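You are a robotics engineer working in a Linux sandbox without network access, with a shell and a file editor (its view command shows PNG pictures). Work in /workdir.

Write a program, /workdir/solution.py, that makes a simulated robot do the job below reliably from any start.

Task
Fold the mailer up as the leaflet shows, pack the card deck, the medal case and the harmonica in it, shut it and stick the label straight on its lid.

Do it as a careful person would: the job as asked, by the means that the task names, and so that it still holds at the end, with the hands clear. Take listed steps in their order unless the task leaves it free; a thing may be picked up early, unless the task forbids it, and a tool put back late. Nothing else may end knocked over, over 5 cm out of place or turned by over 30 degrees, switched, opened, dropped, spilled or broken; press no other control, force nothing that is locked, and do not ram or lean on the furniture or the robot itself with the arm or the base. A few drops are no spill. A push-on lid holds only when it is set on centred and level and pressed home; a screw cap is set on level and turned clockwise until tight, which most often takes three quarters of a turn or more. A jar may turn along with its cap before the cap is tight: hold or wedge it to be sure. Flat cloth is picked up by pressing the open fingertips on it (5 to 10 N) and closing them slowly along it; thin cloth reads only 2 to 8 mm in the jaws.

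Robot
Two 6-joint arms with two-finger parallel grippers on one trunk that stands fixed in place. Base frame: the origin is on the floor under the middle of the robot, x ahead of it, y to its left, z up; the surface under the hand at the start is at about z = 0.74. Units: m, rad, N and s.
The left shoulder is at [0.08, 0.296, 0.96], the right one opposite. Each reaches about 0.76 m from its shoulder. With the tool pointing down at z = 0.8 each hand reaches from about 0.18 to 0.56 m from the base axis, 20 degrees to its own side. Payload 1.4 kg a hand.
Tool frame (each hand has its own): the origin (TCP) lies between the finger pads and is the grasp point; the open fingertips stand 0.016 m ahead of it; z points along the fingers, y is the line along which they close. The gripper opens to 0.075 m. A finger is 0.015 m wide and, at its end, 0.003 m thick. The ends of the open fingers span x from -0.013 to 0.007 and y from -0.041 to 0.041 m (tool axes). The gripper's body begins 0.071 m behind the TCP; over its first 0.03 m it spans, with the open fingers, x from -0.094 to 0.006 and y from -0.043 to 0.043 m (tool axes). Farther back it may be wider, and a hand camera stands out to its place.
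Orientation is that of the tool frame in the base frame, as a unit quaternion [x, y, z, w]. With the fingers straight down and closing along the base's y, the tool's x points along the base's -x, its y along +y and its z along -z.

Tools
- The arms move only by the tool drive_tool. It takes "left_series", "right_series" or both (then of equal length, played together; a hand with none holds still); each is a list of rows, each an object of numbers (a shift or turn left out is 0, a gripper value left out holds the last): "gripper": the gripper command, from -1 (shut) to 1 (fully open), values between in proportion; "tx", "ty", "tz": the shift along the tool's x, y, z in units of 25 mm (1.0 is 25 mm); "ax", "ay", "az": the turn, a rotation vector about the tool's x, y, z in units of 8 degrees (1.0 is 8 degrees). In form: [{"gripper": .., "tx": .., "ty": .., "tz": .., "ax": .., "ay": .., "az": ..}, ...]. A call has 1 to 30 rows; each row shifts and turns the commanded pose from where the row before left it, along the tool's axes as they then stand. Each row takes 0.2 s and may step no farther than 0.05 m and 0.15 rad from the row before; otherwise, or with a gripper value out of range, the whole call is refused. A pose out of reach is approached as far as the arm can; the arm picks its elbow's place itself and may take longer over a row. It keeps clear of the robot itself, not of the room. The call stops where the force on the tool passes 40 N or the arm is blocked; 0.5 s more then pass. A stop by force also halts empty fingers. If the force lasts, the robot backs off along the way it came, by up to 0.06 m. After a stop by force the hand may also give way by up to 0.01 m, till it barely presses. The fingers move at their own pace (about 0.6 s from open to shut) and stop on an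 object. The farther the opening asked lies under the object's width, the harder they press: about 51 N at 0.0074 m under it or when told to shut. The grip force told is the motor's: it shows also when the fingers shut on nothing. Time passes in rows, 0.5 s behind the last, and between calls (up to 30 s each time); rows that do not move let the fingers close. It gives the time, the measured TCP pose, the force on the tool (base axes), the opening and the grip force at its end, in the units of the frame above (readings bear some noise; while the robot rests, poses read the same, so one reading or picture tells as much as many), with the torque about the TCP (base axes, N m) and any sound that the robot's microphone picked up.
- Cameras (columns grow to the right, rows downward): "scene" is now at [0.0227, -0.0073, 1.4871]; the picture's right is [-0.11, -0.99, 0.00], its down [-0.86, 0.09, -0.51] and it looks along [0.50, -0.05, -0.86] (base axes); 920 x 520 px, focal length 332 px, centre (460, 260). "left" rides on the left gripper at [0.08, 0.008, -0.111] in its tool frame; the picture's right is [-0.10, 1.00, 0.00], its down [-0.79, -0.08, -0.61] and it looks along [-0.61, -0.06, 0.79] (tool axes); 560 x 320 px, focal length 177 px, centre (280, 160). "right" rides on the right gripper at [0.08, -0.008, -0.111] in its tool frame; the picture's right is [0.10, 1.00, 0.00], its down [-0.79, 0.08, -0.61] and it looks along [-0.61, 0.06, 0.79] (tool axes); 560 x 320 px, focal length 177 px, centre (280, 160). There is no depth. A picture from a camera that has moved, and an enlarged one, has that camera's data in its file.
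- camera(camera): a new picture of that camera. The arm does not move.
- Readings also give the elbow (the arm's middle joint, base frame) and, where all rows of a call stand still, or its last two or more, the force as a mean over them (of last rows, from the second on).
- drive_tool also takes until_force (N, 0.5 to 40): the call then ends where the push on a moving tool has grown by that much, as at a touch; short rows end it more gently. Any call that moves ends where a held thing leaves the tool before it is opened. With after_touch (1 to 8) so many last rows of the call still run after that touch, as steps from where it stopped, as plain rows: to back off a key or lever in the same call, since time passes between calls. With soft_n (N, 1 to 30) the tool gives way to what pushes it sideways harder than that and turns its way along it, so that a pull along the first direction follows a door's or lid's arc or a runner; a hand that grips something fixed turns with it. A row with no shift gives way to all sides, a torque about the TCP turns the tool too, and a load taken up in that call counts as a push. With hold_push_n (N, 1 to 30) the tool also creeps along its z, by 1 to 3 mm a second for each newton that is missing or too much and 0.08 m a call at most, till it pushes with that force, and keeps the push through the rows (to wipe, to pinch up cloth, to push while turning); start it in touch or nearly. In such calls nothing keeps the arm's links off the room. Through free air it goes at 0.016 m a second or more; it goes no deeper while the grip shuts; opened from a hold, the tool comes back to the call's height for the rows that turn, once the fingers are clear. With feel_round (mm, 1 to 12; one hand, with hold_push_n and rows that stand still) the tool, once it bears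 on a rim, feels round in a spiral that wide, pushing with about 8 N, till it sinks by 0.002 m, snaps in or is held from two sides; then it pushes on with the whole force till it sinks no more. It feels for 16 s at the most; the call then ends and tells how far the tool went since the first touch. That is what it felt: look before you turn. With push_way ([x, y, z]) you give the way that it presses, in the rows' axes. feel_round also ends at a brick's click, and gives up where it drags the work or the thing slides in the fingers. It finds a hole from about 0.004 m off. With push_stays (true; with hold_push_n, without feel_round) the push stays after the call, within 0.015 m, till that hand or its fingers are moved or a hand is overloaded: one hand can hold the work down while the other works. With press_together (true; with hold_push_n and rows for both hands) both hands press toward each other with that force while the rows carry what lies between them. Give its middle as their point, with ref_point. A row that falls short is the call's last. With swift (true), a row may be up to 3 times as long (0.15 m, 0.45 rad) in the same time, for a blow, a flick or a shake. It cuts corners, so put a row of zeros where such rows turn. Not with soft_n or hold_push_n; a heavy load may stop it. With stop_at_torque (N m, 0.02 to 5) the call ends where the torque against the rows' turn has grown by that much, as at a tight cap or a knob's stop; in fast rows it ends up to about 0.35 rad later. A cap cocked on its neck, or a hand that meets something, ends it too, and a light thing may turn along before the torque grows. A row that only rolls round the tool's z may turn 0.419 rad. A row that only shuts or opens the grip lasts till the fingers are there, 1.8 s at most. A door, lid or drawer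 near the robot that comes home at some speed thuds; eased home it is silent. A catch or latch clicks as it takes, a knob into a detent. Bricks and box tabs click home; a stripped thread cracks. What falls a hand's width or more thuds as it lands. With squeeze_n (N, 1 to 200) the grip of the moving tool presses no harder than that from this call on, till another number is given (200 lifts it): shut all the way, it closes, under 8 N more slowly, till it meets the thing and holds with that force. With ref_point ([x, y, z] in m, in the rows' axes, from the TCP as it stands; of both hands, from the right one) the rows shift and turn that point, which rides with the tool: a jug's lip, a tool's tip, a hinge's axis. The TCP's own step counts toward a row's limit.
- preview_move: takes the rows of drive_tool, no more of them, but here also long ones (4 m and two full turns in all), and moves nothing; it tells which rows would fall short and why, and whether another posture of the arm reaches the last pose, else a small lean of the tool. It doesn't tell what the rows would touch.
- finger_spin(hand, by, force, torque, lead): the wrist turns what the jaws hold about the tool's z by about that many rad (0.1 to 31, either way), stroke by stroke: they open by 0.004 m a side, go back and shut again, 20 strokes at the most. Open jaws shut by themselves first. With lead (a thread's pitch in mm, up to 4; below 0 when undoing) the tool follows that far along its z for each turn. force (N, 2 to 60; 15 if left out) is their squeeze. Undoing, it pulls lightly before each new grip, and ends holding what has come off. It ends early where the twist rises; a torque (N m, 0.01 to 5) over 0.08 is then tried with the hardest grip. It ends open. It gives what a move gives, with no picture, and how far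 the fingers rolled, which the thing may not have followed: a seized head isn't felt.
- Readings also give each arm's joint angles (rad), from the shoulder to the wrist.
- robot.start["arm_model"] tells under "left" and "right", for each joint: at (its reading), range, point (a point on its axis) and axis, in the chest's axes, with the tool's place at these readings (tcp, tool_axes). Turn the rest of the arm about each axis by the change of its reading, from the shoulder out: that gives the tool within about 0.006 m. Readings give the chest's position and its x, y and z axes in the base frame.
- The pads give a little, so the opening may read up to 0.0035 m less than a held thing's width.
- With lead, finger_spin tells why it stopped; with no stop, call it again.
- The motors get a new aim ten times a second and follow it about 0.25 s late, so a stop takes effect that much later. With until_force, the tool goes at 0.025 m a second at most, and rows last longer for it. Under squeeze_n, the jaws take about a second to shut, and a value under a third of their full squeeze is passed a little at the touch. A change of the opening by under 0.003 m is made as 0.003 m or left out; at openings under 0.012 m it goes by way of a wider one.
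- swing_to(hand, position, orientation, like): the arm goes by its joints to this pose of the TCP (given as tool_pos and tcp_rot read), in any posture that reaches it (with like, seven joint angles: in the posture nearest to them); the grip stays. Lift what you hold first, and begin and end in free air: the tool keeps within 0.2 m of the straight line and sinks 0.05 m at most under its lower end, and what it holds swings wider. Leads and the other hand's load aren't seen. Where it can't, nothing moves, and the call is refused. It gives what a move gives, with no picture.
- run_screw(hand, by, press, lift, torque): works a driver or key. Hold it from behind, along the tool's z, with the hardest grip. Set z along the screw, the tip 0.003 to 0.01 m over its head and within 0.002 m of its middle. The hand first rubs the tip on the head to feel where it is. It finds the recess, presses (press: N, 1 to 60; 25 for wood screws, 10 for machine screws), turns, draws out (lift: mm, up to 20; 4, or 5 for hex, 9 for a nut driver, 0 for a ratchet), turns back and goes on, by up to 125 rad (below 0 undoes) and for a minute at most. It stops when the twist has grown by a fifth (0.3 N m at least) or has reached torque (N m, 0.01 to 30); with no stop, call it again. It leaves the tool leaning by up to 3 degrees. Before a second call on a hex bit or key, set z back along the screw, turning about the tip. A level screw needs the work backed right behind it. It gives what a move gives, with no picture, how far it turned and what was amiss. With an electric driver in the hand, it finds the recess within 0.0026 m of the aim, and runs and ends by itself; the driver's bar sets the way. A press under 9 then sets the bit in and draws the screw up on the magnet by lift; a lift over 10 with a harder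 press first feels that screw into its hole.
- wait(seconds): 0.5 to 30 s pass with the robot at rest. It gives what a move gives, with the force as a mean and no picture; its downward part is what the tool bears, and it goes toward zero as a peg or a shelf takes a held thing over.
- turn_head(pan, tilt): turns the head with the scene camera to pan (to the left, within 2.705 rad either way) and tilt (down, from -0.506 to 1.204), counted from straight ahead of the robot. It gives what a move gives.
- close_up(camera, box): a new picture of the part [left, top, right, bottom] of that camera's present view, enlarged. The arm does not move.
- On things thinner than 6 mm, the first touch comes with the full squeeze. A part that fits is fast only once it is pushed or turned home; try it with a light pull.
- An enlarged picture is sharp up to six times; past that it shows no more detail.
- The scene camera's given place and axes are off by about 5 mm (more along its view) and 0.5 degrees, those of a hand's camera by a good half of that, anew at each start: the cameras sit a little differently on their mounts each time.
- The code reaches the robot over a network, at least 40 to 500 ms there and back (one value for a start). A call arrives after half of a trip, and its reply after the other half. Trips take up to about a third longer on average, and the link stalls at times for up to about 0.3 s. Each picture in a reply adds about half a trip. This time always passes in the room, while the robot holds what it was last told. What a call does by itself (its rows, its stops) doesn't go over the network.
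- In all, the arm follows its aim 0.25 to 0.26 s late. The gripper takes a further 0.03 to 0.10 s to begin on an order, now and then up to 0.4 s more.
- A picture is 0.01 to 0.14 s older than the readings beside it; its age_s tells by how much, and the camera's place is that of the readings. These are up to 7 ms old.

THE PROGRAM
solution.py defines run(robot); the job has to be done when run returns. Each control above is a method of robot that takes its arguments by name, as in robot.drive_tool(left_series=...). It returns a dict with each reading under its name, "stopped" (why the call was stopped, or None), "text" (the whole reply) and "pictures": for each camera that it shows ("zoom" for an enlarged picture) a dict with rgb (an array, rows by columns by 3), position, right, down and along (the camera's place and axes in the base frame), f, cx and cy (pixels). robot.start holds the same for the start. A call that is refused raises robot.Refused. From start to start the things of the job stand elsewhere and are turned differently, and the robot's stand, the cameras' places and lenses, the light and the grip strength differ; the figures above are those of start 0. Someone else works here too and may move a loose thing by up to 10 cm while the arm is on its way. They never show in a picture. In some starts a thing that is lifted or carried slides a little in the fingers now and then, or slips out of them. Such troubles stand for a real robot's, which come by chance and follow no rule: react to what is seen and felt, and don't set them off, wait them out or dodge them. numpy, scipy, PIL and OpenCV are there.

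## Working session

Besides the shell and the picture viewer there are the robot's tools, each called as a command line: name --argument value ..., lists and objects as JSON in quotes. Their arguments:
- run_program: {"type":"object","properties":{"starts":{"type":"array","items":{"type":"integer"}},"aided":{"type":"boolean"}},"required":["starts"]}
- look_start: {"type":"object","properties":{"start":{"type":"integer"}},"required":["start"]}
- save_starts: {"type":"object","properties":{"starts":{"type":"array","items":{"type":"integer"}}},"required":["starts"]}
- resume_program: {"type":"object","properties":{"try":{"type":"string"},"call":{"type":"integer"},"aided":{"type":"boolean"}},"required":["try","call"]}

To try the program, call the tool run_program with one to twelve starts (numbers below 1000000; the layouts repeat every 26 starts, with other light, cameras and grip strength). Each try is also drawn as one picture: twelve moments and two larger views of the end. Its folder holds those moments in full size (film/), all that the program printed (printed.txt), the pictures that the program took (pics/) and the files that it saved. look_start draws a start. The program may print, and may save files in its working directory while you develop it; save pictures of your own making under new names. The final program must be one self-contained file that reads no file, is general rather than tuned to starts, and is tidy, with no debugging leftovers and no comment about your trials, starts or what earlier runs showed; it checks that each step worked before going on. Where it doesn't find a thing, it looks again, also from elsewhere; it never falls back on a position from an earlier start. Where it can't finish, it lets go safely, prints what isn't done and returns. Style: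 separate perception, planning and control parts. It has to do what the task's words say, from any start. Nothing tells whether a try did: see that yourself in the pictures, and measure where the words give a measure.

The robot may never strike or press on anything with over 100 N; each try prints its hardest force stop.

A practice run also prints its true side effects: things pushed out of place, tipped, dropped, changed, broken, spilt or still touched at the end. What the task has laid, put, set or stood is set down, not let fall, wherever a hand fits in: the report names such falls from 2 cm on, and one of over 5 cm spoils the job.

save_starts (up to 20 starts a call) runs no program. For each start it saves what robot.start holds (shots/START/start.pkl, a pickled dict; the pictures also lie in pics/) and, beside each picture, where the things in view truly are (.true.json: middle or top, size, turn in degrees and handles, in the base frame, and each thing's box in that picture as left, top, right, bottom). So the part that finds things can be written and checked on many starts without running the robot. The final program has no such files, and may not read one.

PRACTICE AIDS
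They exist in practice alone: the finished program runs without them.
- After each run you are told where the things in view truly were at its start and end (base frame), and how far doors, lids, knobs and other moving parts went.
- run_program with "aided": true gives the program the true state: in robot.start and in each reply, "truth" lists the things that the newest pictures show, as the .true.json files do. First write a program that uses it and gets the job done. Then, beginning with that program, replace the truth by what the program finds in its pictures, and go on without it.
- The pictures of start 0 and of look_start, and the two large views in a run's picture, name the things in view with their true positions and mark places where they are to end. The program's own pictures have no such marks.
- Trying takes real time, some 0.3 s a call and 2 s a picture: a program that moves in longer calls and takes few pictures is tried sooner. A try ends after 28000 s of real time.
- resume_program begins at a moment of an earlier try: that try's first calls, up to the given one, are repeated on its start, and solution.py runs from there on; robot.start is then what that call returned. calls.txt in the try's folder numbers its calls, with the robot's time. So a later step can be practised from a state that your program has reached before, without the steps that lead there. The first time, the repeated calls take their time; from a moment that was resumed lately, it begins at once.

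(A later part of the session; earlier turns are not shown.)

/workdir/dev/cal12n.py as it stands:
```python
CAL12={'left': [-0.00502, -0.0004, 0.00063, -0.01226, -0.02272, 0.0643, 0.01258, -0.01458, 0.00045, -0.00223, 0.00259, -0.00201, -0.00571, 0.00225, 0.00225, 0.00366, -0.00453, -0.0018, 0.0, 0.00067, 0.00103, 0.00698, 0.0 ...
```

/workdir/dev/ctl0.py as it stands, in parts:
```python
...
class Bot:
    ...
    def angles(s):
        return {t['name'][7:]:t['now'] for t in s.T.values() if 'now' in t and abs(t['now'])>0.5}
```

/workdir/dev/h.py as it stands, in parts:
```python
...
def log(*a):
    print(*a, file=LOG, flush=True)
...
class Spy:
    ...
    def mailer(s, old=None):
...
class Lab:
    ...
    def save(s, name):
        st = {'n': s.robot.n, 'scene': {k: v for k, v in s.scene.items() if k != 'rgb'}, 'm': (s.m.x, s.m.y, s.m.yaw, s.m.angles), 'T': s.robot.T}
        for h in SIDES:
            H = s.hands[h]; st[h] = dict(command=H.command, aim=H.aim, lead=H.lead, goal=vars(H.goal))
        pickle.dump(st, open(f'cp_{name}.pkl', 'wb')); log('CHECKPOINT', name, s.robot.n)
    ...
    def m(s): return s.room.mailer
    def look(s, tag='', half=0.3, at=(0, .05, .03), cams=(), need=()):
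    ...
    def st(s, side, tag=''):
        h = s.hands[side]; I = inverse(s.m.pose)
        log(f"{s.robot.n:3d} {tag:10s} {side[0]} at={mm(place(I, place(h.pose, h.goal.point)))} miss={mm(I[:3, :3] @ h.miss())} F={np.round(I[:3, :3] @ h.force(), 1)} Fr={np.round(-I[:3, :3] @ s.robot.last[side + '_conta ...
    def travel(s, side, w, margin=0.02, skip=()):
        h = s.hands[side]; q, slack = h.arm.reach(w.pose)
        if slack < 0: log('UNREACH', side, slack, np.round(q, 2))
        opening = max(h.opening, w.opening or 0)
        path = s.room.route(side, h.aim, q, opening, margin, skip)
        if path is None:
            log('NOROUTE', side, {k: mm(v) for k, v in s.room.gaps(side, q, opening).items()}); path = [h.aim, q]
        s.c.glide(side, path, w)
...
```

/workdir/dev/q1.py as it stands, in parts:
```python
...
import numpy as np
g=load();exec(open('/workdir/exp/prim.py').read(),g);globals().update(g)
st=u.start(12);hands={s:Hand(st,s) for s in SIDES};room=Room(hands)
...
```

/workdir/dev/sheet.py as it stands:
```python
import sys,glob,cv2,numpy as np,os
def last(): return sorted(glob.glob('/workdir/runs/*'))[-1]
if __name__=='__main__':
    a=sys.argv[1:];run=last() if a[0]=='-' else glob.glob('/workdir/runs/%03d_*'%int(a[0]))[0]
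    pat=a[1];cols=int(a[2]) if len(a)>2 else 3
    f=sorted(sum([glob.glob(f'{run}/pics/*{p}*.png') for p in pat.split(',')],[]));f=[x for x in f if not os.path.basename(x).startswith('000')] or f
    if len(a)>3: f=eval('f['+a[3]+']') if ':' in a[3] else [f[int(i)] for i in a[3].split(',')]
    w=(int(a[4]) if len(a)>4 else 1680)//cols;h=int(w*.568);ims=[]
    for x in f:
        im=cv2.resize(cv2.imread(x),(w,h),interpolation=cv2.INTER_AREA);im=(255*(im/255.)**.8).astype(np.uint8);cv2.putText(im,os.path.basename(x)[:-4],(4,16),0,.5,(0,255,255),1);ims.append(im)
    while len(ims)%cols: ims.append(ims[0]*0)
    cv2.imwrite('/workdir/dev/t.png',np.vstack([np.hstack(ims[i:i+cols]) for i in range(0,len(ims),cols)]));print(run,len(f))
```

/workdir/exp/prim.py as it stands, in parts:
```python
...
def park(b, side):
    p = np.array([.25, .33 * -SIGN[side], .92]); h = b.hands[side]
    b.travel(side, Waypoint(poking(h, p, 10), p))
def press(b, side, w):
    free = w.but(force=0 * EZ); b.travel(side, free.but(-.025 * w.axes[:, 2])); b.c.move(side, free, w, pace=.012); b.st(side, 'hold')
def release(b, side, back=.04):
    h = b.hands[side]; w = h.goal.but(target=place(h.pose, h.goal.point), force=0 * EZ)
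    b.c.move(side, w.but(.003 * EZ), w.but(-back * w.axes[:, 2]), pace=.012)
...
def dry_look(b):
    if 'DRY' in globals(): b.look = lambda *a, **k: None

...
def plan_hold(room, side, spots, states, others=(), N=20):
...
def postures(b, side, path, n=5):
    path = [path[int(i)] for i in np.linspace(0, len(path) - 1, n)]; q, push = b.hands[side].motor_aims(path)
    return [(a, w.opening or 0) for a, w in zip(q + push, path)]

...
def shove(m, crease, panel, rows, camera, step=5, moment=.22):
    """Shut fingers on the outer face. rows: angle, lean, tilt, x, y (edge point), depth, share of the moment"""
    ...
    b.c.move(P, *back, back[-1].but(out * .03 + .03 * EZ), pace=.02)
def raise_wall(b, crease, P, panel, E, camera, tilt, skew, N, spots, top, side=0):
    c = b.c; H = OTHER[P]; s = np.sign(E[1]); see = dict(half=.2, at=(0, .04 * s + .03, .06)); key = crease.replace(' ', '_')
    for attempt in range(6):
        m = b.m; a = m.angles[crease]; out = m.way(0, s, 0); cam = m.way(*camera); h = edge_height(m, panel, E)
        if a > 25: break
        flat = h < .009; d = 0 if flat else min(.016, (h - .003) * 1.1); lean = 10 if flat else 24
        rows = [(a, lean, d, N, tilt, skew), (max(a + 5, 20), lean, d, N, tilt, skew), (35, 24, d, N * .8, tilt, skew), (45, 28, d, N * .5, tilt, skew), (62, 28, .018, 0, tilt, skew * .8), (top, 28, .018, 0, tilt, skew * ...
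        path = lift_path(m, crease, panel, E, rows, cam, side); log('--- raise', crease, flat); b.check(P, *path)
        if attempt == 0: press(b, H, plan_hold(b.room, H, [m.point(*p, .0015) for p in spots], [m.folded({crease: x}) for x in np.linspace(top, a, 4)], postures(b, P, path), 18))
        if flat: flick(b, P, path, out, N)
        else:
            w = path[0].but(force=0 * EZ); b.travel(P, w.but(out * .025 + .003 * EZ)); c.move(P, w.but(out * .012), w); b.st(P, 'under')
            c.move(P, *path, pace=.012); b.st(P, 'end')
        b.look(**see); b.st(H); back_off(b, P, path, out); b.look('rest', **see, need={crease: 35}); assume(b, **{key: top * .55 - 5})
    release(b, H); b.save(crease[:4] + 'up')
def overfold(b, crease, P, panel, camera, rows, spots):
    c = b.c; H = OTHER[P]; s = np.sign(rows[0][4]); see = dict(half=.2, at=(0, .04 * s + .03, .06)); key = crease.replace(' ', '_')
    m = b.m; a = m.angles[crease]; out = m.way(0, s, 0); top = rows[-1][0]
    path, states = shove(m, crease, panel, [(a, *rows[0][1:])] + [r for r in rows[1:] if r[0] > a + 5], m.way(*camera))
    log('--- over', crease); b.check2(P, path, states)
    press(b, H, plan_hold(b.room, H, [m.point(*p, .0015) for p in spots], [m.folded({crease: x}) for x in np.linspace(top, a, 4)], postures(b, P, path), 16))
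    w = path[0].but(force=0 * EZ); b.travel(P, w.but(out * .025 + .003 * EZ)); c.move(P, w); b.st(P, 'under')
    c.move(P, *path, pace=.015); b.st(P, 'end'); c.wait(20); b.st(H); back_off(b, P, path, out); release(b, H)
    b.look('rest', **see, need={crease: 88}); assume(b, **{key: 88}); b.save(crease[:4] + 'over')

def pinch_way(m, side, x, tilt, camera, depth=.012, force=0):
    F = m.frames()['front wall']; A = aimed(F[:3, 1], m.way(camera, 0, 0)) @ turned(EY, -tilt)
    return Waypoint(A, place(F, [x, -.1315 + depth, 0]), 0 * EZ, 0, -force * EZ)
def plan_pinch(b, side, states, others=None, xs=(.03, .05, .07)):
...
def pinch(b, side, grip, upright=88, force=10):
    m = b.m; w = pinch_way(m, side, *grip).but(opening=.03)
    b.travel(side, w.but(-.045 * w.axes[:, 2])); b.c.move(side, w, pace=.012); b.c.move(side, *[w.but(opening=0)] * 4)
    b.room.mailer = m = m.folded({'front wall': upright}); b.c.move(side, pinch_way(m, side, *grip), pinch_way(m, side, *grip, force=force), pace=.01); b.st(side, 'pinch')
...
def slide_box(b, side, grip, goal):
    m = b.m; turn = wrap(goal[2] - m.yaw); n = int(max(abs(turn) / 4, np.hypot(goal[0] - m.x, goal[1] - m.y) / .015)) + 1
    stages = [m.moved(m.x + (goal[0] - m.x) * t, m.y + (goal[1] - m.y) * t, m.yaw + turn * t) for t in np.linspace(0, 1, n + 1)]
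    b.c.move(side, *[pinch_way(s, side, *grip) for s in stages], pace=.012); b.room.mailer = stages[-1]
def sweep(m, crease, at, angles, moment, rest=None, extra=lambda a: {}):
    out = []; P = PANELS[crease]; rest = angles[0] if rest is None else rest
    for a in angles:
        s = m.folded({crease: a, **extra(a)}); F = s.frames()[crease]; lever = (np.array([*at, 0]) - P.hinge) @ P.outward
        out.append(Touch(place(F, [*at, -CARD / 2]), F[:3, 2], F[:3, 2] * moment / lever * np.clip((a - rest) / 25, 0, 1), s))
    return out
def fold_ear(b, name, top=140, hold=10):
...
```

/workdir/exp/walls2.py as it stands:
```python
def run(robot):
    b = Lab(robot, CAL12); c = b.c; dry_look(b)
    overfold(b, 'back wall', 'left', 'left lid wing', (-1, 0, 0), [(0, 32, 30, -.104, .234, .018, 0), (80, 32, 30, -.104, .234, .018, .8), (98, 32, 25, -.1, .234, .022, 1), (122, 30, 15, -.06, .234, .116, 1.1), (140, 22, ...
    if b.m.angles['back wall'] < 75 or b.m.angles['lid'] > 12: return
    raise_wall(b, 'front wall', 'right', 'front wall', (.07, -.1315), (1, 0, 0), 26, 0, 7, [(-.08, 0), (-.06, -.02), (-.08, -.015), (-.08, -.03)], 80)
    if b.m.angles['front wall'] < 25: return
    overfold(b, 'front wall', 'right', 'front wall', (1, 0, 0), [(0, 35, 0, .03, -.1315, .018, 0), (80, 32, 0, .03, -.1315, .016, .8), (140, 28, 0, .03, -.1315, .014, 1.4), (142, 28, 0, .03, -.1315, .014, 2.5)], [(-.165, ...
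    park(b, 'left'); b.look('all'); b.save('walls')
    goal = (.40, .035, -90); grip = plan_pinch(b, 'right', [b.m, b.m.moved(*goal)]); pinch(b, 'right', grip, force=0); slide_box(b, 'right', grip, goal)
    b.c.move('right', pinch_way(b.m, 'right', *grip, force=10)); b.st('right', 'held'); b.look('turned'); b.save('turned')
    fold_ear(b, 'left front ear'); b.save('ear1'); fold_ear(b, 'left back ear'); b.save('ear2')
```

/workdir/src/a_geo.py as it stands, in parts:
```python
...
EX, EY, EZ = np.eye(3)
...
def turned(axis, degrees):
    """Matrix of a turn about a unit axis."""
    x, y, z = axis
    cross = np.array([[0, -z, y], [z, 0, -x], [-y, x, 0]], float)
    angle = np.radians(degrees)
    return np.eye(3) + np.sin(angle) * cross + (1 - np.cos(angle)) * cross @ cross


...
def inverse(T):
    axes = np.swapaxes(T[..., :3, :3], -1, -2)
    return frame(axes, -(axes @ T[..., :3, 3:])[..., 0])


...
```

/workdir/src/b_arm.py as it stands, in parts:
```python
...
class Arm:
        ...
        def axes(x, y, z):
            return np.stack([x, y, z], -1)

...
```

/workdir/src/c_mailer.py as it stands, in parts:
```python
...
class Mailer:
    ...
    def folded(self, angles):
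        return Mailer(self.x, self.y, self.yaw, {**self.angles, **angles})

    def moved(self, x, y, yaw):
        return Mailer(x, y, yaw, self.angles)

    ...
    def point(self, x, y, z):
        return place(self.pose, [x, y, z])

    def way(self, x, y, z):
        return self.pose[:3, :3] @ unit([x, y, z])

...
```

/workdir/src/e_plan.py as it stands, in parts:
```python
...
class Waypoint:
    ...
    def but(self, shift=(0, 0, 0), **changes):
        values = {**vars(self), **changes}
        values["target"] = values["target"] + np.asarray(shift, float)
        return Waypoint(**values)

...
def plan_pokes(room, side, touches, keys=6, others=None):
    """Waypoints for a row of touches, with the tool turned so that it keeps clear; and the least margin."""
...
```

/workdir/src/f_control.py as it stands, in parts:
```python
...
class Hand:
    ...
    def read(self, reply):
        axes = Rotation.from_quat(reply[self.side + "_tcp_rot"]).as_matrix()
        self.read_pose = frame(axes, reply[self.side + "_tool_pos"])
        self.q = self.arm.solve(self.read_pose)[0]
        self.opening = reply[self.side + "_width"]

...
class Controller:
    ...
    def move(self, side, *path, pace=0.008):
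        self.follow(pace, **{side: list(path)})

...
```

```bash
cd /workdir && dev/lg | cut -c1-170
```

```text
/workdir/runs/032_start12
--- over back wall
 35 hold       r at=[209.2  -2.9   0.5] miss=[0.8 2.9 1. ] F=[ -0.1   0.3 -15.7] Fr=[  1.9   4.  -17. ] w=0.0
 37 under      l at=[-105.8  201.6   80.6] miss=[ 1.7 -2.7  0.6] F=[ 0.3 -0.6 -0.1] Fr=[-4.4 -8.4  1.5] w=0.0
 39 end        l at=[-64.9   0.   45.6] miss=[14.9 13.3 -8.2] F=[ 1.3 -4.6 -9.7] Fr=[-1.  -7.9 -9.4] w=0.0
 40            r at=[210.   -3.    0.6] miss=[0.  3.  0.9] F=[ -0.1   0.4 -16. ] Fr=[  1.2   1.7 -16.7] w=0.0
  LOOK 43 rest 0.412 0.002 -51.0 tilt 0 {'FW': 1.7, 'BW': 85.2, 'LLW': 1.3, 'RBE': -8.5}
CHECKPOINT backover 43
--- raise front wall True
 46 hold       l at=[-83.8 -15.5  -0.6] miss=[3.8 0.5 2.1] F=[ -0.3  -0.1 -16.5] Fr=[  0.1  -0.8 -19.2] w=0.0
 49 push       r at=[ 78.9 -72.3  14.4] miss=[ -8.9 -59.2 -16.6] F=[-0.2  0.2  0.9] Fr=[-0.5  0.9 -0.2] w=40.1
 50 lift       r at=[72.  14.1 67.9] miss=[ -2.  -24.8 -17.3] F=[ 0.1 -0.7  0.5] Fr=[ 1.2  3.5 -0.7] w=40.1
  LOOK 51  0.421 0.016 -42.0 tilt 0 {'BW': 82.9, 'LBE': -8.5, 'LLW?': 1.3, 'RBE': -8.5}
 51            l at=[-83.9 -17.   -0.4] miss=[ 5.2 -1.7  1.9] F=[ -0.1  -0.3 -16.8] Fr=[  1.   -0.3 -19.5] w=0.0
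  LOOK 53 rest 0.421 0.016 -42.0 tilt 0 {'BW': 82.9, 'LBE': -8.5, 'LLW': 1.3, 'RBE?': -8.5}
--- raise front wall True
UNREACH right -0.04330168757536734 [-0.35  0.66  1.82  0.79  2.09  2.1 ]
   TEXT 54 right hand out of reach, approached as far as the arm can: row 5 (row 5: joint 6 at its end (1 is at the shoulder); short by 0.006 m and 0.035 rad)
 56 push       r at=[ 76.  -82.   47.7] miss=[ -6.  -49.5 -37.4] F=[ 0.2 -5.5 10.5] Fr=[0.1 2.  0.7] w=40.1
 57 lift       r at=[ 72.7  -7.3 103.1] miss=[ -2.7 -13.1 -39.2] F=[-0.7 -4.6  3.6] Fr=[ 1.6  2.6 -0.1] w=40.1
  LOOK 58  0.421 0.016 -42.0 tilt 0 {'BW': 82.9, 'LBE': -8.5, 'LLW?': 1.3, 'RBE': -8.5}
 58            l at=[-83.8 -16.9  -0.4] miss=[ 5.2 -1.8  1.9] F=[ -0.1  -0.3 -16.8] Fr=[  0.   -0.8 -19.3] w=0.0
   TEXT 59 right hand out of reach, approached as far as the arm can: row 11 (row 11: joint 6 at its end (1 is at the shoulder); short by 0.009 m and 0.017 rad)
  LOOK 60 rest 0.421 0.016 -42.0 tilt 0 {'BW': 82.9, 'LBE': -8.5, 'LLW': 1.3, 'RBE?': -8.5}
--- raise front wall True
UNREACH right -0.04330168757536734 [-0.35  0.66  1.82  0.79  2.09  2.1 ]
 63 push       r at=[ 79.7 -53.2  15.6] miss=[ -9.7 -78.3 -15.3] F=[ 0.1 -7.6 11.3] Fr=[ 0.2  2.6 -0.4] w=40.1
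 64 lift       r at=[76.2 47.5 68.1] miss=[ -6.2 -39.2 -14.1] F=[-0.7 -8.1  7.4] Fr=[ 3.5  5.3 -0.8] w=40.1
  LOOK 65  0.421 0.016 -42.0 tilt 0 {'BW': 75.9, 'LBE': -8.5, 'LLW?': 1.3, 'RBE': -8.5}
 65            l at=[-83.8 -16.9  -0.4] miss=[ 5.2 -1.8  1.9] F=[ -0.1  -0.3 -16.9] Fr=[  0.2   0.1 -19. ] w=0.0
  LOOK 67 rest 0.421 0.016 -42.0 tilt 0 {'BW': 75.7, 'LBE': -8.5, 'LLW': 1.3, 'RBE?': -8.5}
--- raise front wall True
UNREACH right -0.04324498780717834 [-0.35  0.66  1.82  0.79  2.09  2.1 ]
 70 push       r at=[ 80.7 -55.5  12.1] miss=[-10.7 -76.  -11.6] F=[-0.  -7.6 12.2] Fr=[ 2.6  2.8 -1.5] w=40.1
 71 lift       r at=[75.3 46.5 70.7] miss=[ -5.3 -40.4 -15.3] F=[-0.7 -8.9  8.1] Fr=[ 0.8  2.4 -2. ] w=40.1
  LOOK 72  0.421 0.016 -42.0 tilt 0 {'BW': 75.7, 'LBE': -8.5, 'LLW?': 1.3, 'RBE': -8.5}
 72            l at=[-83.9 -16.9  -0.4] miss=[ 5.2 -1.9  1.9] F=[ -0.1  -0.3 -16.8] Fr=[  0.9   0.7 -19.4] w=0.0
  LOOK 74 rest 0.421 0.016 -42.0 tilt 0 {'BW': 75.7, 'LBE': -8.5, 'LLW': 1.3, 'RBE?': -8.5}
--- raise front wall True
UNREACH right -0.04324498780717834 [-0.35  0.66  1.82  0.79  2.09  2.1 ]
 77 push       r at=[ 79.  -55.8   8. ] miss=[ -9.  -75.7  -7.7] F=[ 0.4 -7.8 13.1] Fr=[-1.3 -2.   1.5] w=40.1
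 78 lift       r at=[76.7 45.1 70. ] miss=[ -6.7 -39.3 -14.8] F=[-0.8 -8.1  7.2] Fr=[0.  1.6 0.2] w=40.1
  LOOK 79  0.422 0.017 -41.0 tilt 0 {'BW': 75.7, 'LBE': -8.5, 'LLW?': 1.3, 'RBE': -8.5}
 79            l at=[-84.4 -16.8  -0.4] miss=[ 5.3 -2.   1.9] F=[ -0.1  -0.4 -16.7] Fr=[  0.   -0.4 -18.5] w=0.0
  LOOK 81 rest 0.422 0.017 -41.0 tilt 0 {'BW': 75.7, 'LBE': -8.5, 'LLW': 1.3, 'RBE?': -8.5}
--- raise front wall True
UNREACH right -0.06564243045123197 [-0.35  0.68  1.79  0.81  2.09  2.13]
 84 push       r at=[ 80.5 -55.5  12.1] miss=[-10.5 -76.  -11.8] F=[-0.1 -6.9 11.2] Fr=[ 0.7  1.9 -0.1] w=40.1
 85 lift       r at=[76.7 46.3 69.8] miss=[ -6.7 -40.2 -14.6] F=[-0.9 -8.7  7.8] Fr=[-0.3  1.7  0.7] w=40.1
  LOOK 86  0.422 0.017 -41.0 tilt 0 {'BW': 75.8, 'LBE': -8.5, 'LLW?': 1.3, 'RBE': -8.5}
 86            l at=[-84.5 -16.7  -0.5] miss=[ 5.4 -2.1  2. ] F=[ -0.2  -0.4 -16.6] Fr=[  1.    0.2 -18.7] w=0.0
  LOOK 88 rest 0.422 0.017 -41.0 tilt 0 {'BW': 75.8, 'LBE': -8.5, 'LLW': 1.3, 'RBE?': -8.5}
CHECKPOINT fronup 89
```

```bash
cd /workdir
python3 - <<'E'
s=open('/workdir/exp/prim.py').read()
s=s.replace("def raise_wall(b, crease, P, panel, E, camera, tilt, skew, N, spots, top, side=0):","def raise_wall(b, crease, P, panel, E, camera, tilt, skew, N, spots, top, side=0):\n    m0 = b.m")
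s=s.replace("        if a > 25: break\n","        if a > 25: break\n        assert abs(m.yaw - m0.yaw) < 5 and attempt < 4\n")
s=s.replace("if attempt == 0: press(b, H","if attempt == 0 and spots: press(b, H").replace("    release(b, H); b.save(crease[:4] + 'up')","    if spots: release(b, H)\n    b.save(crease[:4] + 'up')")
s=s.replace("    press(b, H, plan_hold(b.room, H, [m.point(*p, .0015) for p in spots], [m.folded({crease: x}) for x in np.linspace(top, a, 4)], postures(b, P, path), 16))","    if spots: press(b, H, plan_hold(b.room, H, [m.point(*p, .0015) for p in spots], [m.folded({crease: x}) for x in np.linspace(top, a, 4)], postures(b, P, path), 16))")
open('/workdir/exp/prim.py','w').write(s)
open('/workdir/exp/walls2.py','w').write('''def run(robot):
    b = Lab(robot, CAL12); c = b.c; dry_look(b); m = b.m
    rows = [(30, 35, 0, .04, -.1315, .018, 0), (80, 32, 0, .04, -.1315, .016, .8), (140, 30, 0, .04, -.1315, .014, 1.4), (142, 30, 0, .04, -.1315, .014, 2.5)]
    path, states = shove(m, 'front wall', 'front wall', rows, m.way(1, 0, 0))
    park(b, 'right')
    hold = plan_hold(b.room, 'left', [m.point(x, y, .0015) for x in (-.02, 0) for y in (.03, .045)], states[::-7], postures(b, 'right', path), 18)
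    press(b, 'left', hold.but(force=hold.force + m.way(0, -1, 0) * 2))
    raise_wall(b, 'front wall', 'right', 'front wall', (.04, -.1315), (1, 0, 0), 0, 0, 6.5, None, 85)
    overfold(b, 'front wall', 'right', 'front wall', (1, 0, 0), rows, None)
    if b.m.angles['front wall'] < 70: return
    overfold(b, 'back wall', 'left', 'left lid wing', (-1, 0, 0), [(0, 32, 30, -.104, .234, .018, 0), (80, 32, 30, -.104, .234, .018, .8), (98, 32, 25, -.1, .234, .022, 1), (122, 30, 15, -.06, .234, .116, 1.1), (140, 22, 5, -.05, .234, .116, 1.4), (142, 22, 5, -.05, .234, .116, 2.3)], [(.19, 0), (.21, 0), (.19, .03)])
    if b.m.angles['back wall'] < 75 or b.m.angles['lid'] > 12: return
    park(b, 'left'); b.look('all'); b.save('walls')
    goal = (.40, .035, -90); grip = plan_pinch(b, 'right', [b.m, b.m.moved(*goal)]); pinch(b, 'right', grip, force=0); slide_box(b, 'right', grip, goal)
    b.c.move('right', pinch_way(b.m, 'right', *grip, force=10)); b.st('right', 'held'); b.look('turned'); b.save('turned')
    fold_ear(b, 'left front ear'); b.save('ear1'); fold_ear(b, 'left back ear'); b.save('ear2')
''')
E
dev/mk prim+walls2 12 30:backup
```

```text
   check holdplan left 60 score 0.024 F 18 [-0.09 -0.49 -0.87] [ 0.45  0.95  1.38  0.66  1.07 -0.21] [-20.   30.    1.5]
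   check  right slack 0.52 {'table': (1, 82), 'mailer': (0, 81)}
   check2  right 22 slack 0.45 {'mailer.f': (0, 21)}
   check2  left 23 slack 0.29 {'mailer.f': (-9, 2), 'mailer.b': (18, 4)}
   check holdplan right 60 score 0.025 F 16 [ 0.26  0.22 -0.94] [-0.19  1.04  1.16  0.69  1.77 -0.09] [210.    0.    1.5]
   check pinch right (np.float64(0.030723900079776368), 0.05, 15, 1)
   check ear left front ear margin 0.014 t 0.7 [[0.6, 0.3, -0.7], [0.6, 0.3, -0.7], [0.7, 0.1, -0.7]] [[0.7, -0.7, 0.3], [0.7, -0.7, 0.3], [0.7, -0.5, 0.5]]
   check ear left back ear margin 0.007 t 0.6 [[0.5, -0.1, -0.8], [0.8, 0.1, -0.6], [0.9, 0.2, -0.4]] [[0.2, -0.9, 0.2], [0.4, -0.9, 0.3], [0.2, -0.9, 0.2]]
 rows 511
resume runs/030_start12 call 33
```

resume_program --try "030_start12" --call 33 --aided true

```text
start 12: the program ran to its end; ended at 296 s after 54 calls; force stops 0; side effects: keepsake box front is still touched; picture: runs/033_start12/film.png
truly, at the start (base frame, m): mailer middle [0.41, 0.033, 0.741], turned -87.0 degrees; card deck middle [0.47, 0.441, 0.748], turned -139.0 degrees; mailer inside top [0.414, 0.033, 0.743], turned -87.0 degrees; medal case middle [0.597, 0.334, 0.748], turned -174.0 degrees; harmonica middle [0.296, -0.266, 0.748], turned -151.0 degrees; label middle [0.524, -0.319, 0.815], turned -88.0 degrees; mailer left front ear middle [0.31, 0.15, 0.741], turned to -0.0 degrees (shut 90.0, open 0.0); mailer left wall top middle [0.402, 0.208, 0.741], turned to 0.0 degrees (shut 90.0, open 0.0); mailer left inner wall middle [0.4, 0.247, 0.741], turned to 0.0 degrees (shut 90.0, open 0.0); mailer left outer wall middle [0.403, 0.168, 0.741], turned to -0.0 degrees (shut 90.0, open 0.0); mailer right front ear middle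 [0.321, -0.093, 0.741], turned to -0.0 degrees (shut 90.0, open 0.0); mailer front wall middle [0.315, 0.029, 0.741], turned to -0.0 degrees (shut 90.0, open 0.0); mailer left back ear middle [0.498, 0.159, 0.741], turned to 0.0 degrees (shut 90.0, open 0.0); mailer right outer wall middle [0.416, -0.102, 0.741], turned to -0.0 degrees (shut 90.0, open 0.0); mailer right wall top middle [0.418, -0.142, 0.741], turned to 0.0 degrees (shut 90.0, open 0.0); mailer back wall middle [0.505, 0.037, 0.741], turned to -0.0 degrees (shut 90.0, open 0.0)
truly, at the end (base frame, m): mailer middle [0.381, 0.04, 0.741], turned -87.0 degrees; card deck middle [0.47, 0.441, 0.748], turned -139.0 degrees; mailer inside top [0.385, 0.04, 0.743], turned -87.0 degrees; medal case middle [0.597, 0.334, 0.748], turned -174.0 degrees; harmonica middle [0.296, -0.266, 0.748], turned -151.0 degrees; label middle [0.524, -0.319, 0.815], turned -88.0 degrees; mailer left back ear middle [0.433, 0.164, 0.777], turned to 8.1 degrees (shut 90.0, open 0.0); mailer front wall middle [0.323, 0.037, 0.778], turned to 91.5 degrees (shut 90.0, open 0.0); mailer left lid wing middle [0.449, 0.158, 0.871], turned to 1.3 degrees (shut 90.0, open 0.0); mailer right front ear middle [0.329, -0.084, 0.777], turned to -0.8 degrees (shut 90.0, open 0.0); mailer left outer wall middle [0.373, 0.175, 0.742], turned to 0.1 degrees (shut 90.0, open 0.0); mailer left wall top middle [0.371, 0.215, 0.742], turned to 0.1 degrees (shut 90.0, open 0.0); mailer right outer wall middle [0.388, -0.095, 0.742], turned to 0.5 degrees (shut 90.0, open 0.0); mailer left inner wall middle [0.369, 0.254, 0.742], turned to -0.0 degrees (shut 90.0, open 0.0); mailer left front ear middle [0.344, 0.133, 0.776], turned to 90.7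 degrees (shut 90.0, open 0.0); mailer back wall middle [0.444, 0.043, 0.778], turned to 83.4 degrees (shut 90.0, open 0.0)
truly, parts that move: mailer left front ear turns from 90 (shut) to 0 (open) degrees: -0 at the start, -9.1 to 152.1 on the way, 90.7 at the end; mailer left wall top turns from 90 (shut) to 0 (open) degrees: 0 at the start, 0 to 0.1 on the way, 0.1 at the end; mailer left inner wall turns from 90 (shut) to 0 (open) degrees: 0 at the start, 0 to 0 on the way, -0 at the end; mailer left outer wall turns from 90 (shut) to 0 (open) degrees: -0 at the start, -0 to 0.5 on the way, 0.1 at the end; mailer right front ear turns from 90 (shut) to 0 (open) degrees: -0 at the start, -9.1 to -0 on the way, -0.8 at the end; mailer front wall turns from 90 (shut) to 0 (open) degrees: -0 at the start, -0 to 139.5 on the way, 91.5 at the end; mailer left back ear turns from 90 (shut) to 0 (open) degrees: 0 at the start, -16.7 to 17.7 on the way, 8.1 at the end; mailer right outer wall turns from 90 (shut) to 0 (open) degrees: -0 at the start, -0 to 0.5 on the way, 0.5 at the end
```

```bash
cd /workdir && dev/lg | cut -c1-170
```

```text
/workdir/runs/033_start12
 36 hold       l at=[-24.5  28.7  -1.3] miss=[4.5 1.3 2.8] F=[  0.1  -1.9 -17.2] Fr=[ -1.6  -2.8 -18.1] w=0.0
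--- raise front wall True
 39 push       r at=[  35.3 -126.4   -1.9] miss=[ 4.7 -5.1 -0.5] F=[ 0.5  5.9 -0.4] Fr=[ 0.6  5.7 -1. ] w=40.6
 40 lift       r at=[ 37.8 -34.   67.8] miss=[  2.2 -26.2 -16.1] F=[ 0.2  0.2 -0.6] Fr=[ 0.6  2.3 -0.2] w=40.1
  LOOK 41  0.418 0.005 -49.0 tilt 0 {'FW': 10.7, 'BW': 32.4, 'LLW?': 1.4}
 41            l at=[-23.9  27.6  -1.2] miss=[ 4.  -2.6  2.7] F=[  0.6  -2.7 -18.5] Fr=[ -0.2  -2.7 -18.2] w=0.0
  LOOK 43 rest 0.418 0.005 -49.0 tilt 0 {'FW': 10.7, 'BW': 32.4, 'LLW': 1.3}
--- raise front wall False
 45 under      r at=[  38.  -124.6    1.4] miss=[ 2.  -1.2  0. ] F=[ 0.4  0.4 -1.4] Fr=[-1.   1.9 -0.9] w=40.1
 46 end        r at=[ 36.7 -73.9  50.3] miss=[3.3 8.7 3.8] F=[0.2 3.8 0.1] Fr=[ 0.3  6.  -0.6] w=40.3
  LOOK 47  0.419 0.005 -49.0 tilt 0 {'FW': 70.5, 'BW': 32.4, 'LLW?': 1.3}
 47            l at=[-24.9  27.7  -1.4] miss=[ 4.2 -3.6  2.9] F=[  0.6  -2.8 -18.4] Fr=[  0.2  -2.3 -18.6] w=0.0
  LOOK 49 rest 0.419 0.005 -49.0 tilt 0 {'FW': 33.8, 'BW': 32.4, 'LLW': 1.3}
CHECKPOINT fronup 49
--- over front wall
 51 under      r at=[  38.1 -114.1   22.2] miss=[ 1.9 -0.4 -0.2] F=[ 0.7  1.5 -2.5] Fr=[ 0.3  2.9 -0.7] w=0.0
 52 end        r at=[ 35.7 -13.1  37.5] miss=[ 4.3 -0.7 -0.3] F=[ 0.7  6.6 -8.7] Fr=[ 0.5  7.7 -6.6] w=0.0
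 53            l at=[-24.8  27.7  -1.5] miss=[ 4.2 -3.5  3. ] F=[  0.5  -2.8 -18.5] Fr=[  0.4  -3.3 -17.9] w=0.0
  LOOK 56 rest 0.419 0.005 -48.0 tilt 0 {'FW': 82.9, 'BW': 32.6, 'LLW': 1.3}
CHECKPOINT fronover 56
--- over back wall
 58 hold       r at=[209.2  -3.8   1.2] miss=[0.8 3.8 0.3] F=[ -0.1   1.  -16.7] Fr=[ -0.2  -0.4 -18.2] w=0.0
 60 under      l at=[-105.4  203.4   74.3] miss=[ 1.4 -1.   1.5] F=[ 0.4 -0.4 -0. ] Fr=[-4.1 -6.5  0.9] w=0.0
 62 end        l at=[-65.2   1.5  46. ] miss=[15.1 12.5 -7.7] F=[ 1.3 -4.  -8.2] Fr=[-0.3 -5.1 -8.3] w=0.0
 63            r at=[209.2  -3.7   1.1] miss=[0.8 3.7 0.4] F=[ -0.1   1.  -16.7] Fr=[ -1.2   0.5 -17.2] w=0.0
  LOOK 66 rest 0.419 0.005 -48.0 tilt 0 {'FW': 81.6, 'BW': 83.9, 'LLW': 1.3, 'RBE': -4.5}
CHECKPOINT backover 66
  LOOK 68 all 0.419 0.005 -48.0 tilt 0 {'FW': 82.8, 'BW': 83.8, 'LLW?': 1.3, 'RBE': -4.5}
CHECKPOINT walls 68
 72 pinch      r at=[ 49.3 -59.8  62.9] miss=[ 0.7 -1.3 -2.4] F=[ 0.2 -0.1 -0.7] Fr=[ 0.1  1.4 -0.4] w=2.4
 74 held       r at=[ 47.5 -61.8  60.3] miss=[2.5 0.7 0.2] F=[  0.4   0.2 -10.6] Fr=[-1.9  0.8 -9.6] w=2.4
  LOOK 75 turned 0.4 0.036 -90.0 tilt 0 {'FW': 88.1, 'BW': 82.3, 'LLW?': 1.3, 'RBE': -4.5}
CHECKPOINT turned 75
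 77 ear end    l at=[-60.9 -37.7  27.2] miss=[-2.9  6.  -0.3] F=[ 0.2 -1.4  0.3] Fr=[ 0.9 -1.3  1.2] w=0.0
  LOOK 78  0.401 0.036 -90.0 tilt 0 {'FW': 88.1, 'BW': 82.3, 'LFE': 151.7, 'LBE': -4.5, 'LLW?': 1.3, 'RBE': -4.5}
  LOOK 81 rest 0.401 0.036 -90.0 tilt 0 {'FW': 88.1, 'BW': 82.3, 'LFE': 90.7, 'LBE': -4.5, 'LLW': 1.3, 'RBE?': -4.5}
CHECKPOINT ear1 81
 83 ear end    l at=[-71.4  62.5  32. ] miss=[  7.6 -26.4  -1.3] F=[ 2.2 -3.4 -0.2] Fr=[ 2.9 -4.   0.5] w=0.0
  LOOK 84  0.389 0.032 -91.0 tilt 0 {'FW': 91.0, 'BW': 97.2, 'LFE': 90.7, 'LBE': 16.9, 'LLW': 1.3, 'RBE?': -4.5}
  LOOK 87 rest 0.381 0.04 -87.0 tilt 0 {'FW': 91.5, 'BW': 83.4, 'LFE': 90.7, 'LBE': 8.1, 'LLW': 1.3, 'RBE?': -4.5}
CHECKPOINT ear2 87
```

```bash
cd /workdir
cat > exp/ear1.py <<'E'
def run(robot):
    b = Lab(robot, CAL12); c = b.c; dry_look(b); name = 'left back ear'; P = 'left'; m = b.m; a = m.angles[name]; wall = 'back wall'
    c.move('right', b.hands['right'].goal.but(force=-16 * EZ))
    T = sweep(m, name, (-.139, .074), np.r_[a - 18, np.linspace(a, 140, 19)], .09, a - 5, lambda x: {wall: np.interp(x, [0, 20, 60, 140], [83, 87, 83, 80])}); T[0].mailer = m
    for t in T: t.force = t.force + EZ * .4 * np.linalg.norm(t.force)
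    path, margin = plan_pokes(b.room, P, T); I = inverse(m.pose)[:3, :3]
    log('   check ear', 'margin %.3f' % margin, [np.round(I @ w.axes[:, 2], 1).tolist() for w in path[::6]], [np.round(I @ w.axes[:, 0], 1).tolist() for w in path[::6]])
    b.travel(P, path[0])
    for k in range(1, 20, 2):
        c.move(P, *path[k:k + 2], pace=.01); b.st(P, 'nom %d' % T[min(19, k + 1)].mailer.angles[name]); b.look(half=.1, at=(-.1, .04, .04))
E
dev/mk prim+ear1 12 33:ear1
```

```text
   check ear margin 0.007 [[0.3, -0.2, -0.9], [0.8, 0.0, -0.7], [0.8, 0.1, -0.6], [0.9, 0.2, -0.4]] [[-0.1, -1.0, 0.2], [0.1, -1.0, 0.1], [0.2, -1.0, 0.1], [0.2, -1.0, 0.1]]
 rows 56
resume runs/033_start12 call 81
```

resume_program --try "033_start12" --call 81 --aided true

```text
start 12: the program ran to its end; ended at 290 s after 22 calls; force stops 0; side effects: keepsake box front is still touched; keepsake box left back ear is still touched; picture: runs/034_start12/film.png
truly, at the start (base frame, m): mailer middle [0.41, 0.033, 0.741], turned -87.0 degrees; card deck middle [0.47, 0.441, 0.748], turned -139.0 degrees; mailer inside top [0.414, 0.033, 0.743], turned -87.0 degrees; medal case middle [0.597, 0.334, 0.748], turned -174.0 degrees; harmonica middle [0.296, -0.266, 0.748], turned -151.0 degrees; label middle [0.524, -0.319, 0.815], turned -88.0 degrees; mailer left front ear middle [0.31, 0.15, 0.741], turned to -0.0 degrees (shut 90.0, open 0.0); mailer left wall top middle [0.402, 0.208, 0.741], turned to 0.0 degrees (shut 90.0, open 0.0); mailer left inner wall middle [0.4, 0.247, 0.741], turned to 0.0 degrees (shut 90.0, open 0.0); mailer left outer wall middle [0.403, 0.168, 0.741], turned to -0.0 degrees (shut 90.0, open 0.0); mailer right front ear middle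 [0.321, -0.093, 0.741], turned to -0.0 degrees (shut 90.0, open 0.0); mailer front wall middle [0.315, 0.029, 0.741], turned to -0.0 degrees (shut 90.0, open 0.0); mailer left back ear middle [0.498, 0.159, 0.741], turned to 0.0 degrees (shut 90.0, open 0.0); mailer right outer wall middle [0.416, -0.102, 0.741], turned to -0.0 degrees (shut 90.0, open 0.0); mailer right wall top middle [0.418, -0.142, 0.741], turned to 0.0 degrees (shut 90.0, open 0.0); mailer back wall middle [0.505, 0.037, 0.741], turned to -0.0 degrees (shut 90.0, open 0.0)
truly, at the end (base frame, m): mailer middle [0.401, 0.036, 0.741], turned -90.0 degrees; card deck middle [0.47, 0.441, 0.748], turned -139.0 degrees; mailer inside top [0.405, 0.036, 0.743], turned -90.0 degrees; medal case middle [0.597, 0.334, 0.748], turned -174.0 degrees; harmonica middle [0.296, -0.266, 0.748], turned -151.0 degrees; label middle [0.524, -0.319, 0.815], turned -88.0 degrees; mailer left back ear middle [0.455, 0.11, 0.78], turned to 143.7 degrees (shut 90.0, open 0.0); mailer front wall middle [0.34, 0.037, 0.778], turned to 88.1 degrees (shut 90.0, open 0.0); mailer left front ear middle [0.368, 0.131, 0.777], turned to 90.7 degrees (shut 90.0, open 0.0); mailer left outer wall middle [0.401, 0.171, 0.742], turned to 0.1 degrees (shut 90.0, open 0.0); mailer right front ear middle [0.339, -0.085, 0.777], turned to -0.8 degrees (shut 90.0, open 0.0); mailer back wall middle [0.47, 0.036, 0.777], turned to 73.2 degrees (shut 90.0, open 0.0); mailer left wall top middle [0.402, 0.211, 0.742], turned to 0.0 degrees (shut 90.0, open 0.0); mailer right outer wall middle [0.4, -0.099, 0.742], turned to 0.1 degrees (shut 90.0, open 0.0); mailer left lid wing middle [0.497, 0.15, 0.867], turned to 1.3 degrees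 (shut 90.0, open 0.0); mailer lid middle [0.497, 0.036, 0.867], turned to 0.4 degrees (shut 90.0, open 0.0)
truly, parts that move: mailer left front ear turns from 90 (shut) to 0 (open) degrees: -0 at the start, -9.1 to 152.1 on the way, 90.7 at the end; mailer left wall top turns from 90 (shut) to 0 (open) degrees: 0 at the start, 0 to 0.1 on the way, 0 at the end; mailer left inner wall turns from 90 (shut) to 0 (open) degrees: 0 at the start, 0 to 0 on the way, -0 at the end; mailer left outer wall turns from 90 (shut) to 0 (open) degrees: -0 at the start, -0 to 0.5 on the way, 0.1 at the end; mailer right front ear turns from 90 (shut) to 0 (open) degrees: -0 at the start, -9.1 to -0 on the way, -0.8 at the end; mailer front wall turns from 90 (shut) to 0 (open) degrees: -0 at the start, -0 to 139.5 on the way, 88.1 at the end; mailer left back ear turns from 90 (shut) to 0 (open) degrees: 0 at the start, -16.7 to 143.7 on the way, 143.7 at the end; mailer right outer wall turns from 90 (shut) to 0 (open) degrees: -0 at the start, -0 to 0.5 on the way, 0.1 at the end
```

```bash
cd /workdir && dev/lg | cut -c1-140; python3 dev/sheet.py - zoom 3 -10::2 1380
```

```text
/workdir/runs/034_start12
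 84 nom 3      l at=[-139.1   57.7   15.8] miss=[ 0.1  1.8 -0.7] F=[-0.1 -0.7  0.8] Fr=[-0.6  6.6 -1. ] w=0.0
  LOOK 85  0.401 0.036 -90.0 tilt 0 {'FW': 88.1, 'BW': 82.3, 'LFE': 90.7, 'LBE': 8.9, 'LLW': 1.3, 'RBE?': -4.5}
 86 nom 19     l at=[-134.9   41.8   16.9] miss=[-2.   4.6 -1.2] F=[-0.1 -0.9  1.6] Fr=[-0.4 -3.2  1. ] w=0.0
  LOOK 87  0.401 0.036 -90.0 tilt 0 {'FW': 88.1, 'BW': 82.3, 'LFE': 90.7, 'LBE': 29.3, 'LLW': 1.3, 'RBE?': -4.5}
 88 nom 35     l at=[-127.9   31.1   19. ] miss=[-3.7  4.7 -2.1] F=[ 0.3 -0.4  1. ] Fr=[ 0.3 -3.2  1.5] w=0.0
  LOOK 89  0.401 0.036 -90.0 tilt 0 {'FW': 88.1, 'BW': 82.3, 'LFE': 90.7, 'LBE': 45.0, 'LLW': 1.3, 'RBE?': -4.5}
 90 nom 51     l at=[-120.1   22.6   21.5] miss=[-3.3  4.6 -3. ] F=[ 0.6 -0.4  0.8] Fr=[-0.6  2.2 -0.6] w=0.0
  LOOK 91  0.401 0.036 -90.0 tilt 0 {'FW': 88.1, 'BW': 82.3, 'LFE': 90.7, 'LBE': 61.2, 'LLW': 1.3, 'RBE?': -4.5}
 92 nom 67     l at=[-108.5   16.6   22.1] miss=[-4.6  4.5 -2.1] F=[ 0.2 -1.1  0.6] Fr=[ 1.9 -1.2 -0.9] w=0.0
  LOOK 93  0.401 0.036 -90.0 tilt 0 {'FW': 88.1, 'BW': 82.3, 'LFE': 90.7, 'LBE': 74.4, 'LLW': 1.3, 'RBE?': -4.5}
 94 nom 83     l at=[-96.   14.7  23.7] miss=[-5.2  3.2 -2.8] F=[-0.1 -0.8  0.4] Fr=[ 2.5 -3.3  2.9] w=0.0
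  LOOK 95  0.401 0.036 -90.0 tilt 0 {'FW': 88.1, 'BW': 82.3, 'LFE': 90.7, 'LBE': 89.0, 'LLW': 1.3, 'RBE?': -4.5}
 96 nom 99     l at=[-85.   18.1  26. ] miss=[-3.9 -0.  -4.7] F=[ 0.7 -0.5 -0.2] Fr=[ 1.3 -2.4  2. ] w=0.0
  LOOK 97  0.401 0.036 -90.0 tilt 0 {'FW': 88.1, 'BW': 81.3, 'LFE': 90.7, 'LBE': 102.6, 'LLW': 1.3, 'RBE?': -4.5}
 98 nom 115    l at=[-74.7  22.8  24.8] miss=[-2.4 -1.1 -3.6] F=[ 1.1 -0.1 -0.1] Fr=[ 1.2 -0.4  0. ] w=0.0
  LOOK 99  0.401 0.036 -90.0 tilt 0 {'FW': 88.1, 'BW': 78.2, 'LFE': 90.7, 'LBE': 116.8, 'LLW': 1.3, 'RBE?': -4.5}
100 nom 131    l at=[-64.9  31.8  24.4] miss=[-1.8 -3.5 -4. ] F=[ 1.2  0.5 -0.3] Fr=[ 1.2  3.9 -2.8] w=0.0
  LOOK 101  0.401 0.036 -90.0 tilt 0 {'FW': 88.1, 'BW': 74.6, 'LFE': 90.7, 'LBE': 134.7, 'LLW': 1.3, 'RBE?': -4.5}
102 nom 140    l at=[-60.9  36.6  23.4] miss=[-1.3 -3.9 -3.5] F=[ 1.   0.6 -0.1] Fr=[ 1.   4.5 -2.4] w=0.0
  LOOK 103  0.401 0.036 -90.0 tilt 0 {'FW': 88.1, 'BW': 73.2, 'LFE': 90.7, 'LBE': 143.7, 'LLW': 1.3, 'RBE?': -4.5}
/workdir/runs/034_start12 5
```

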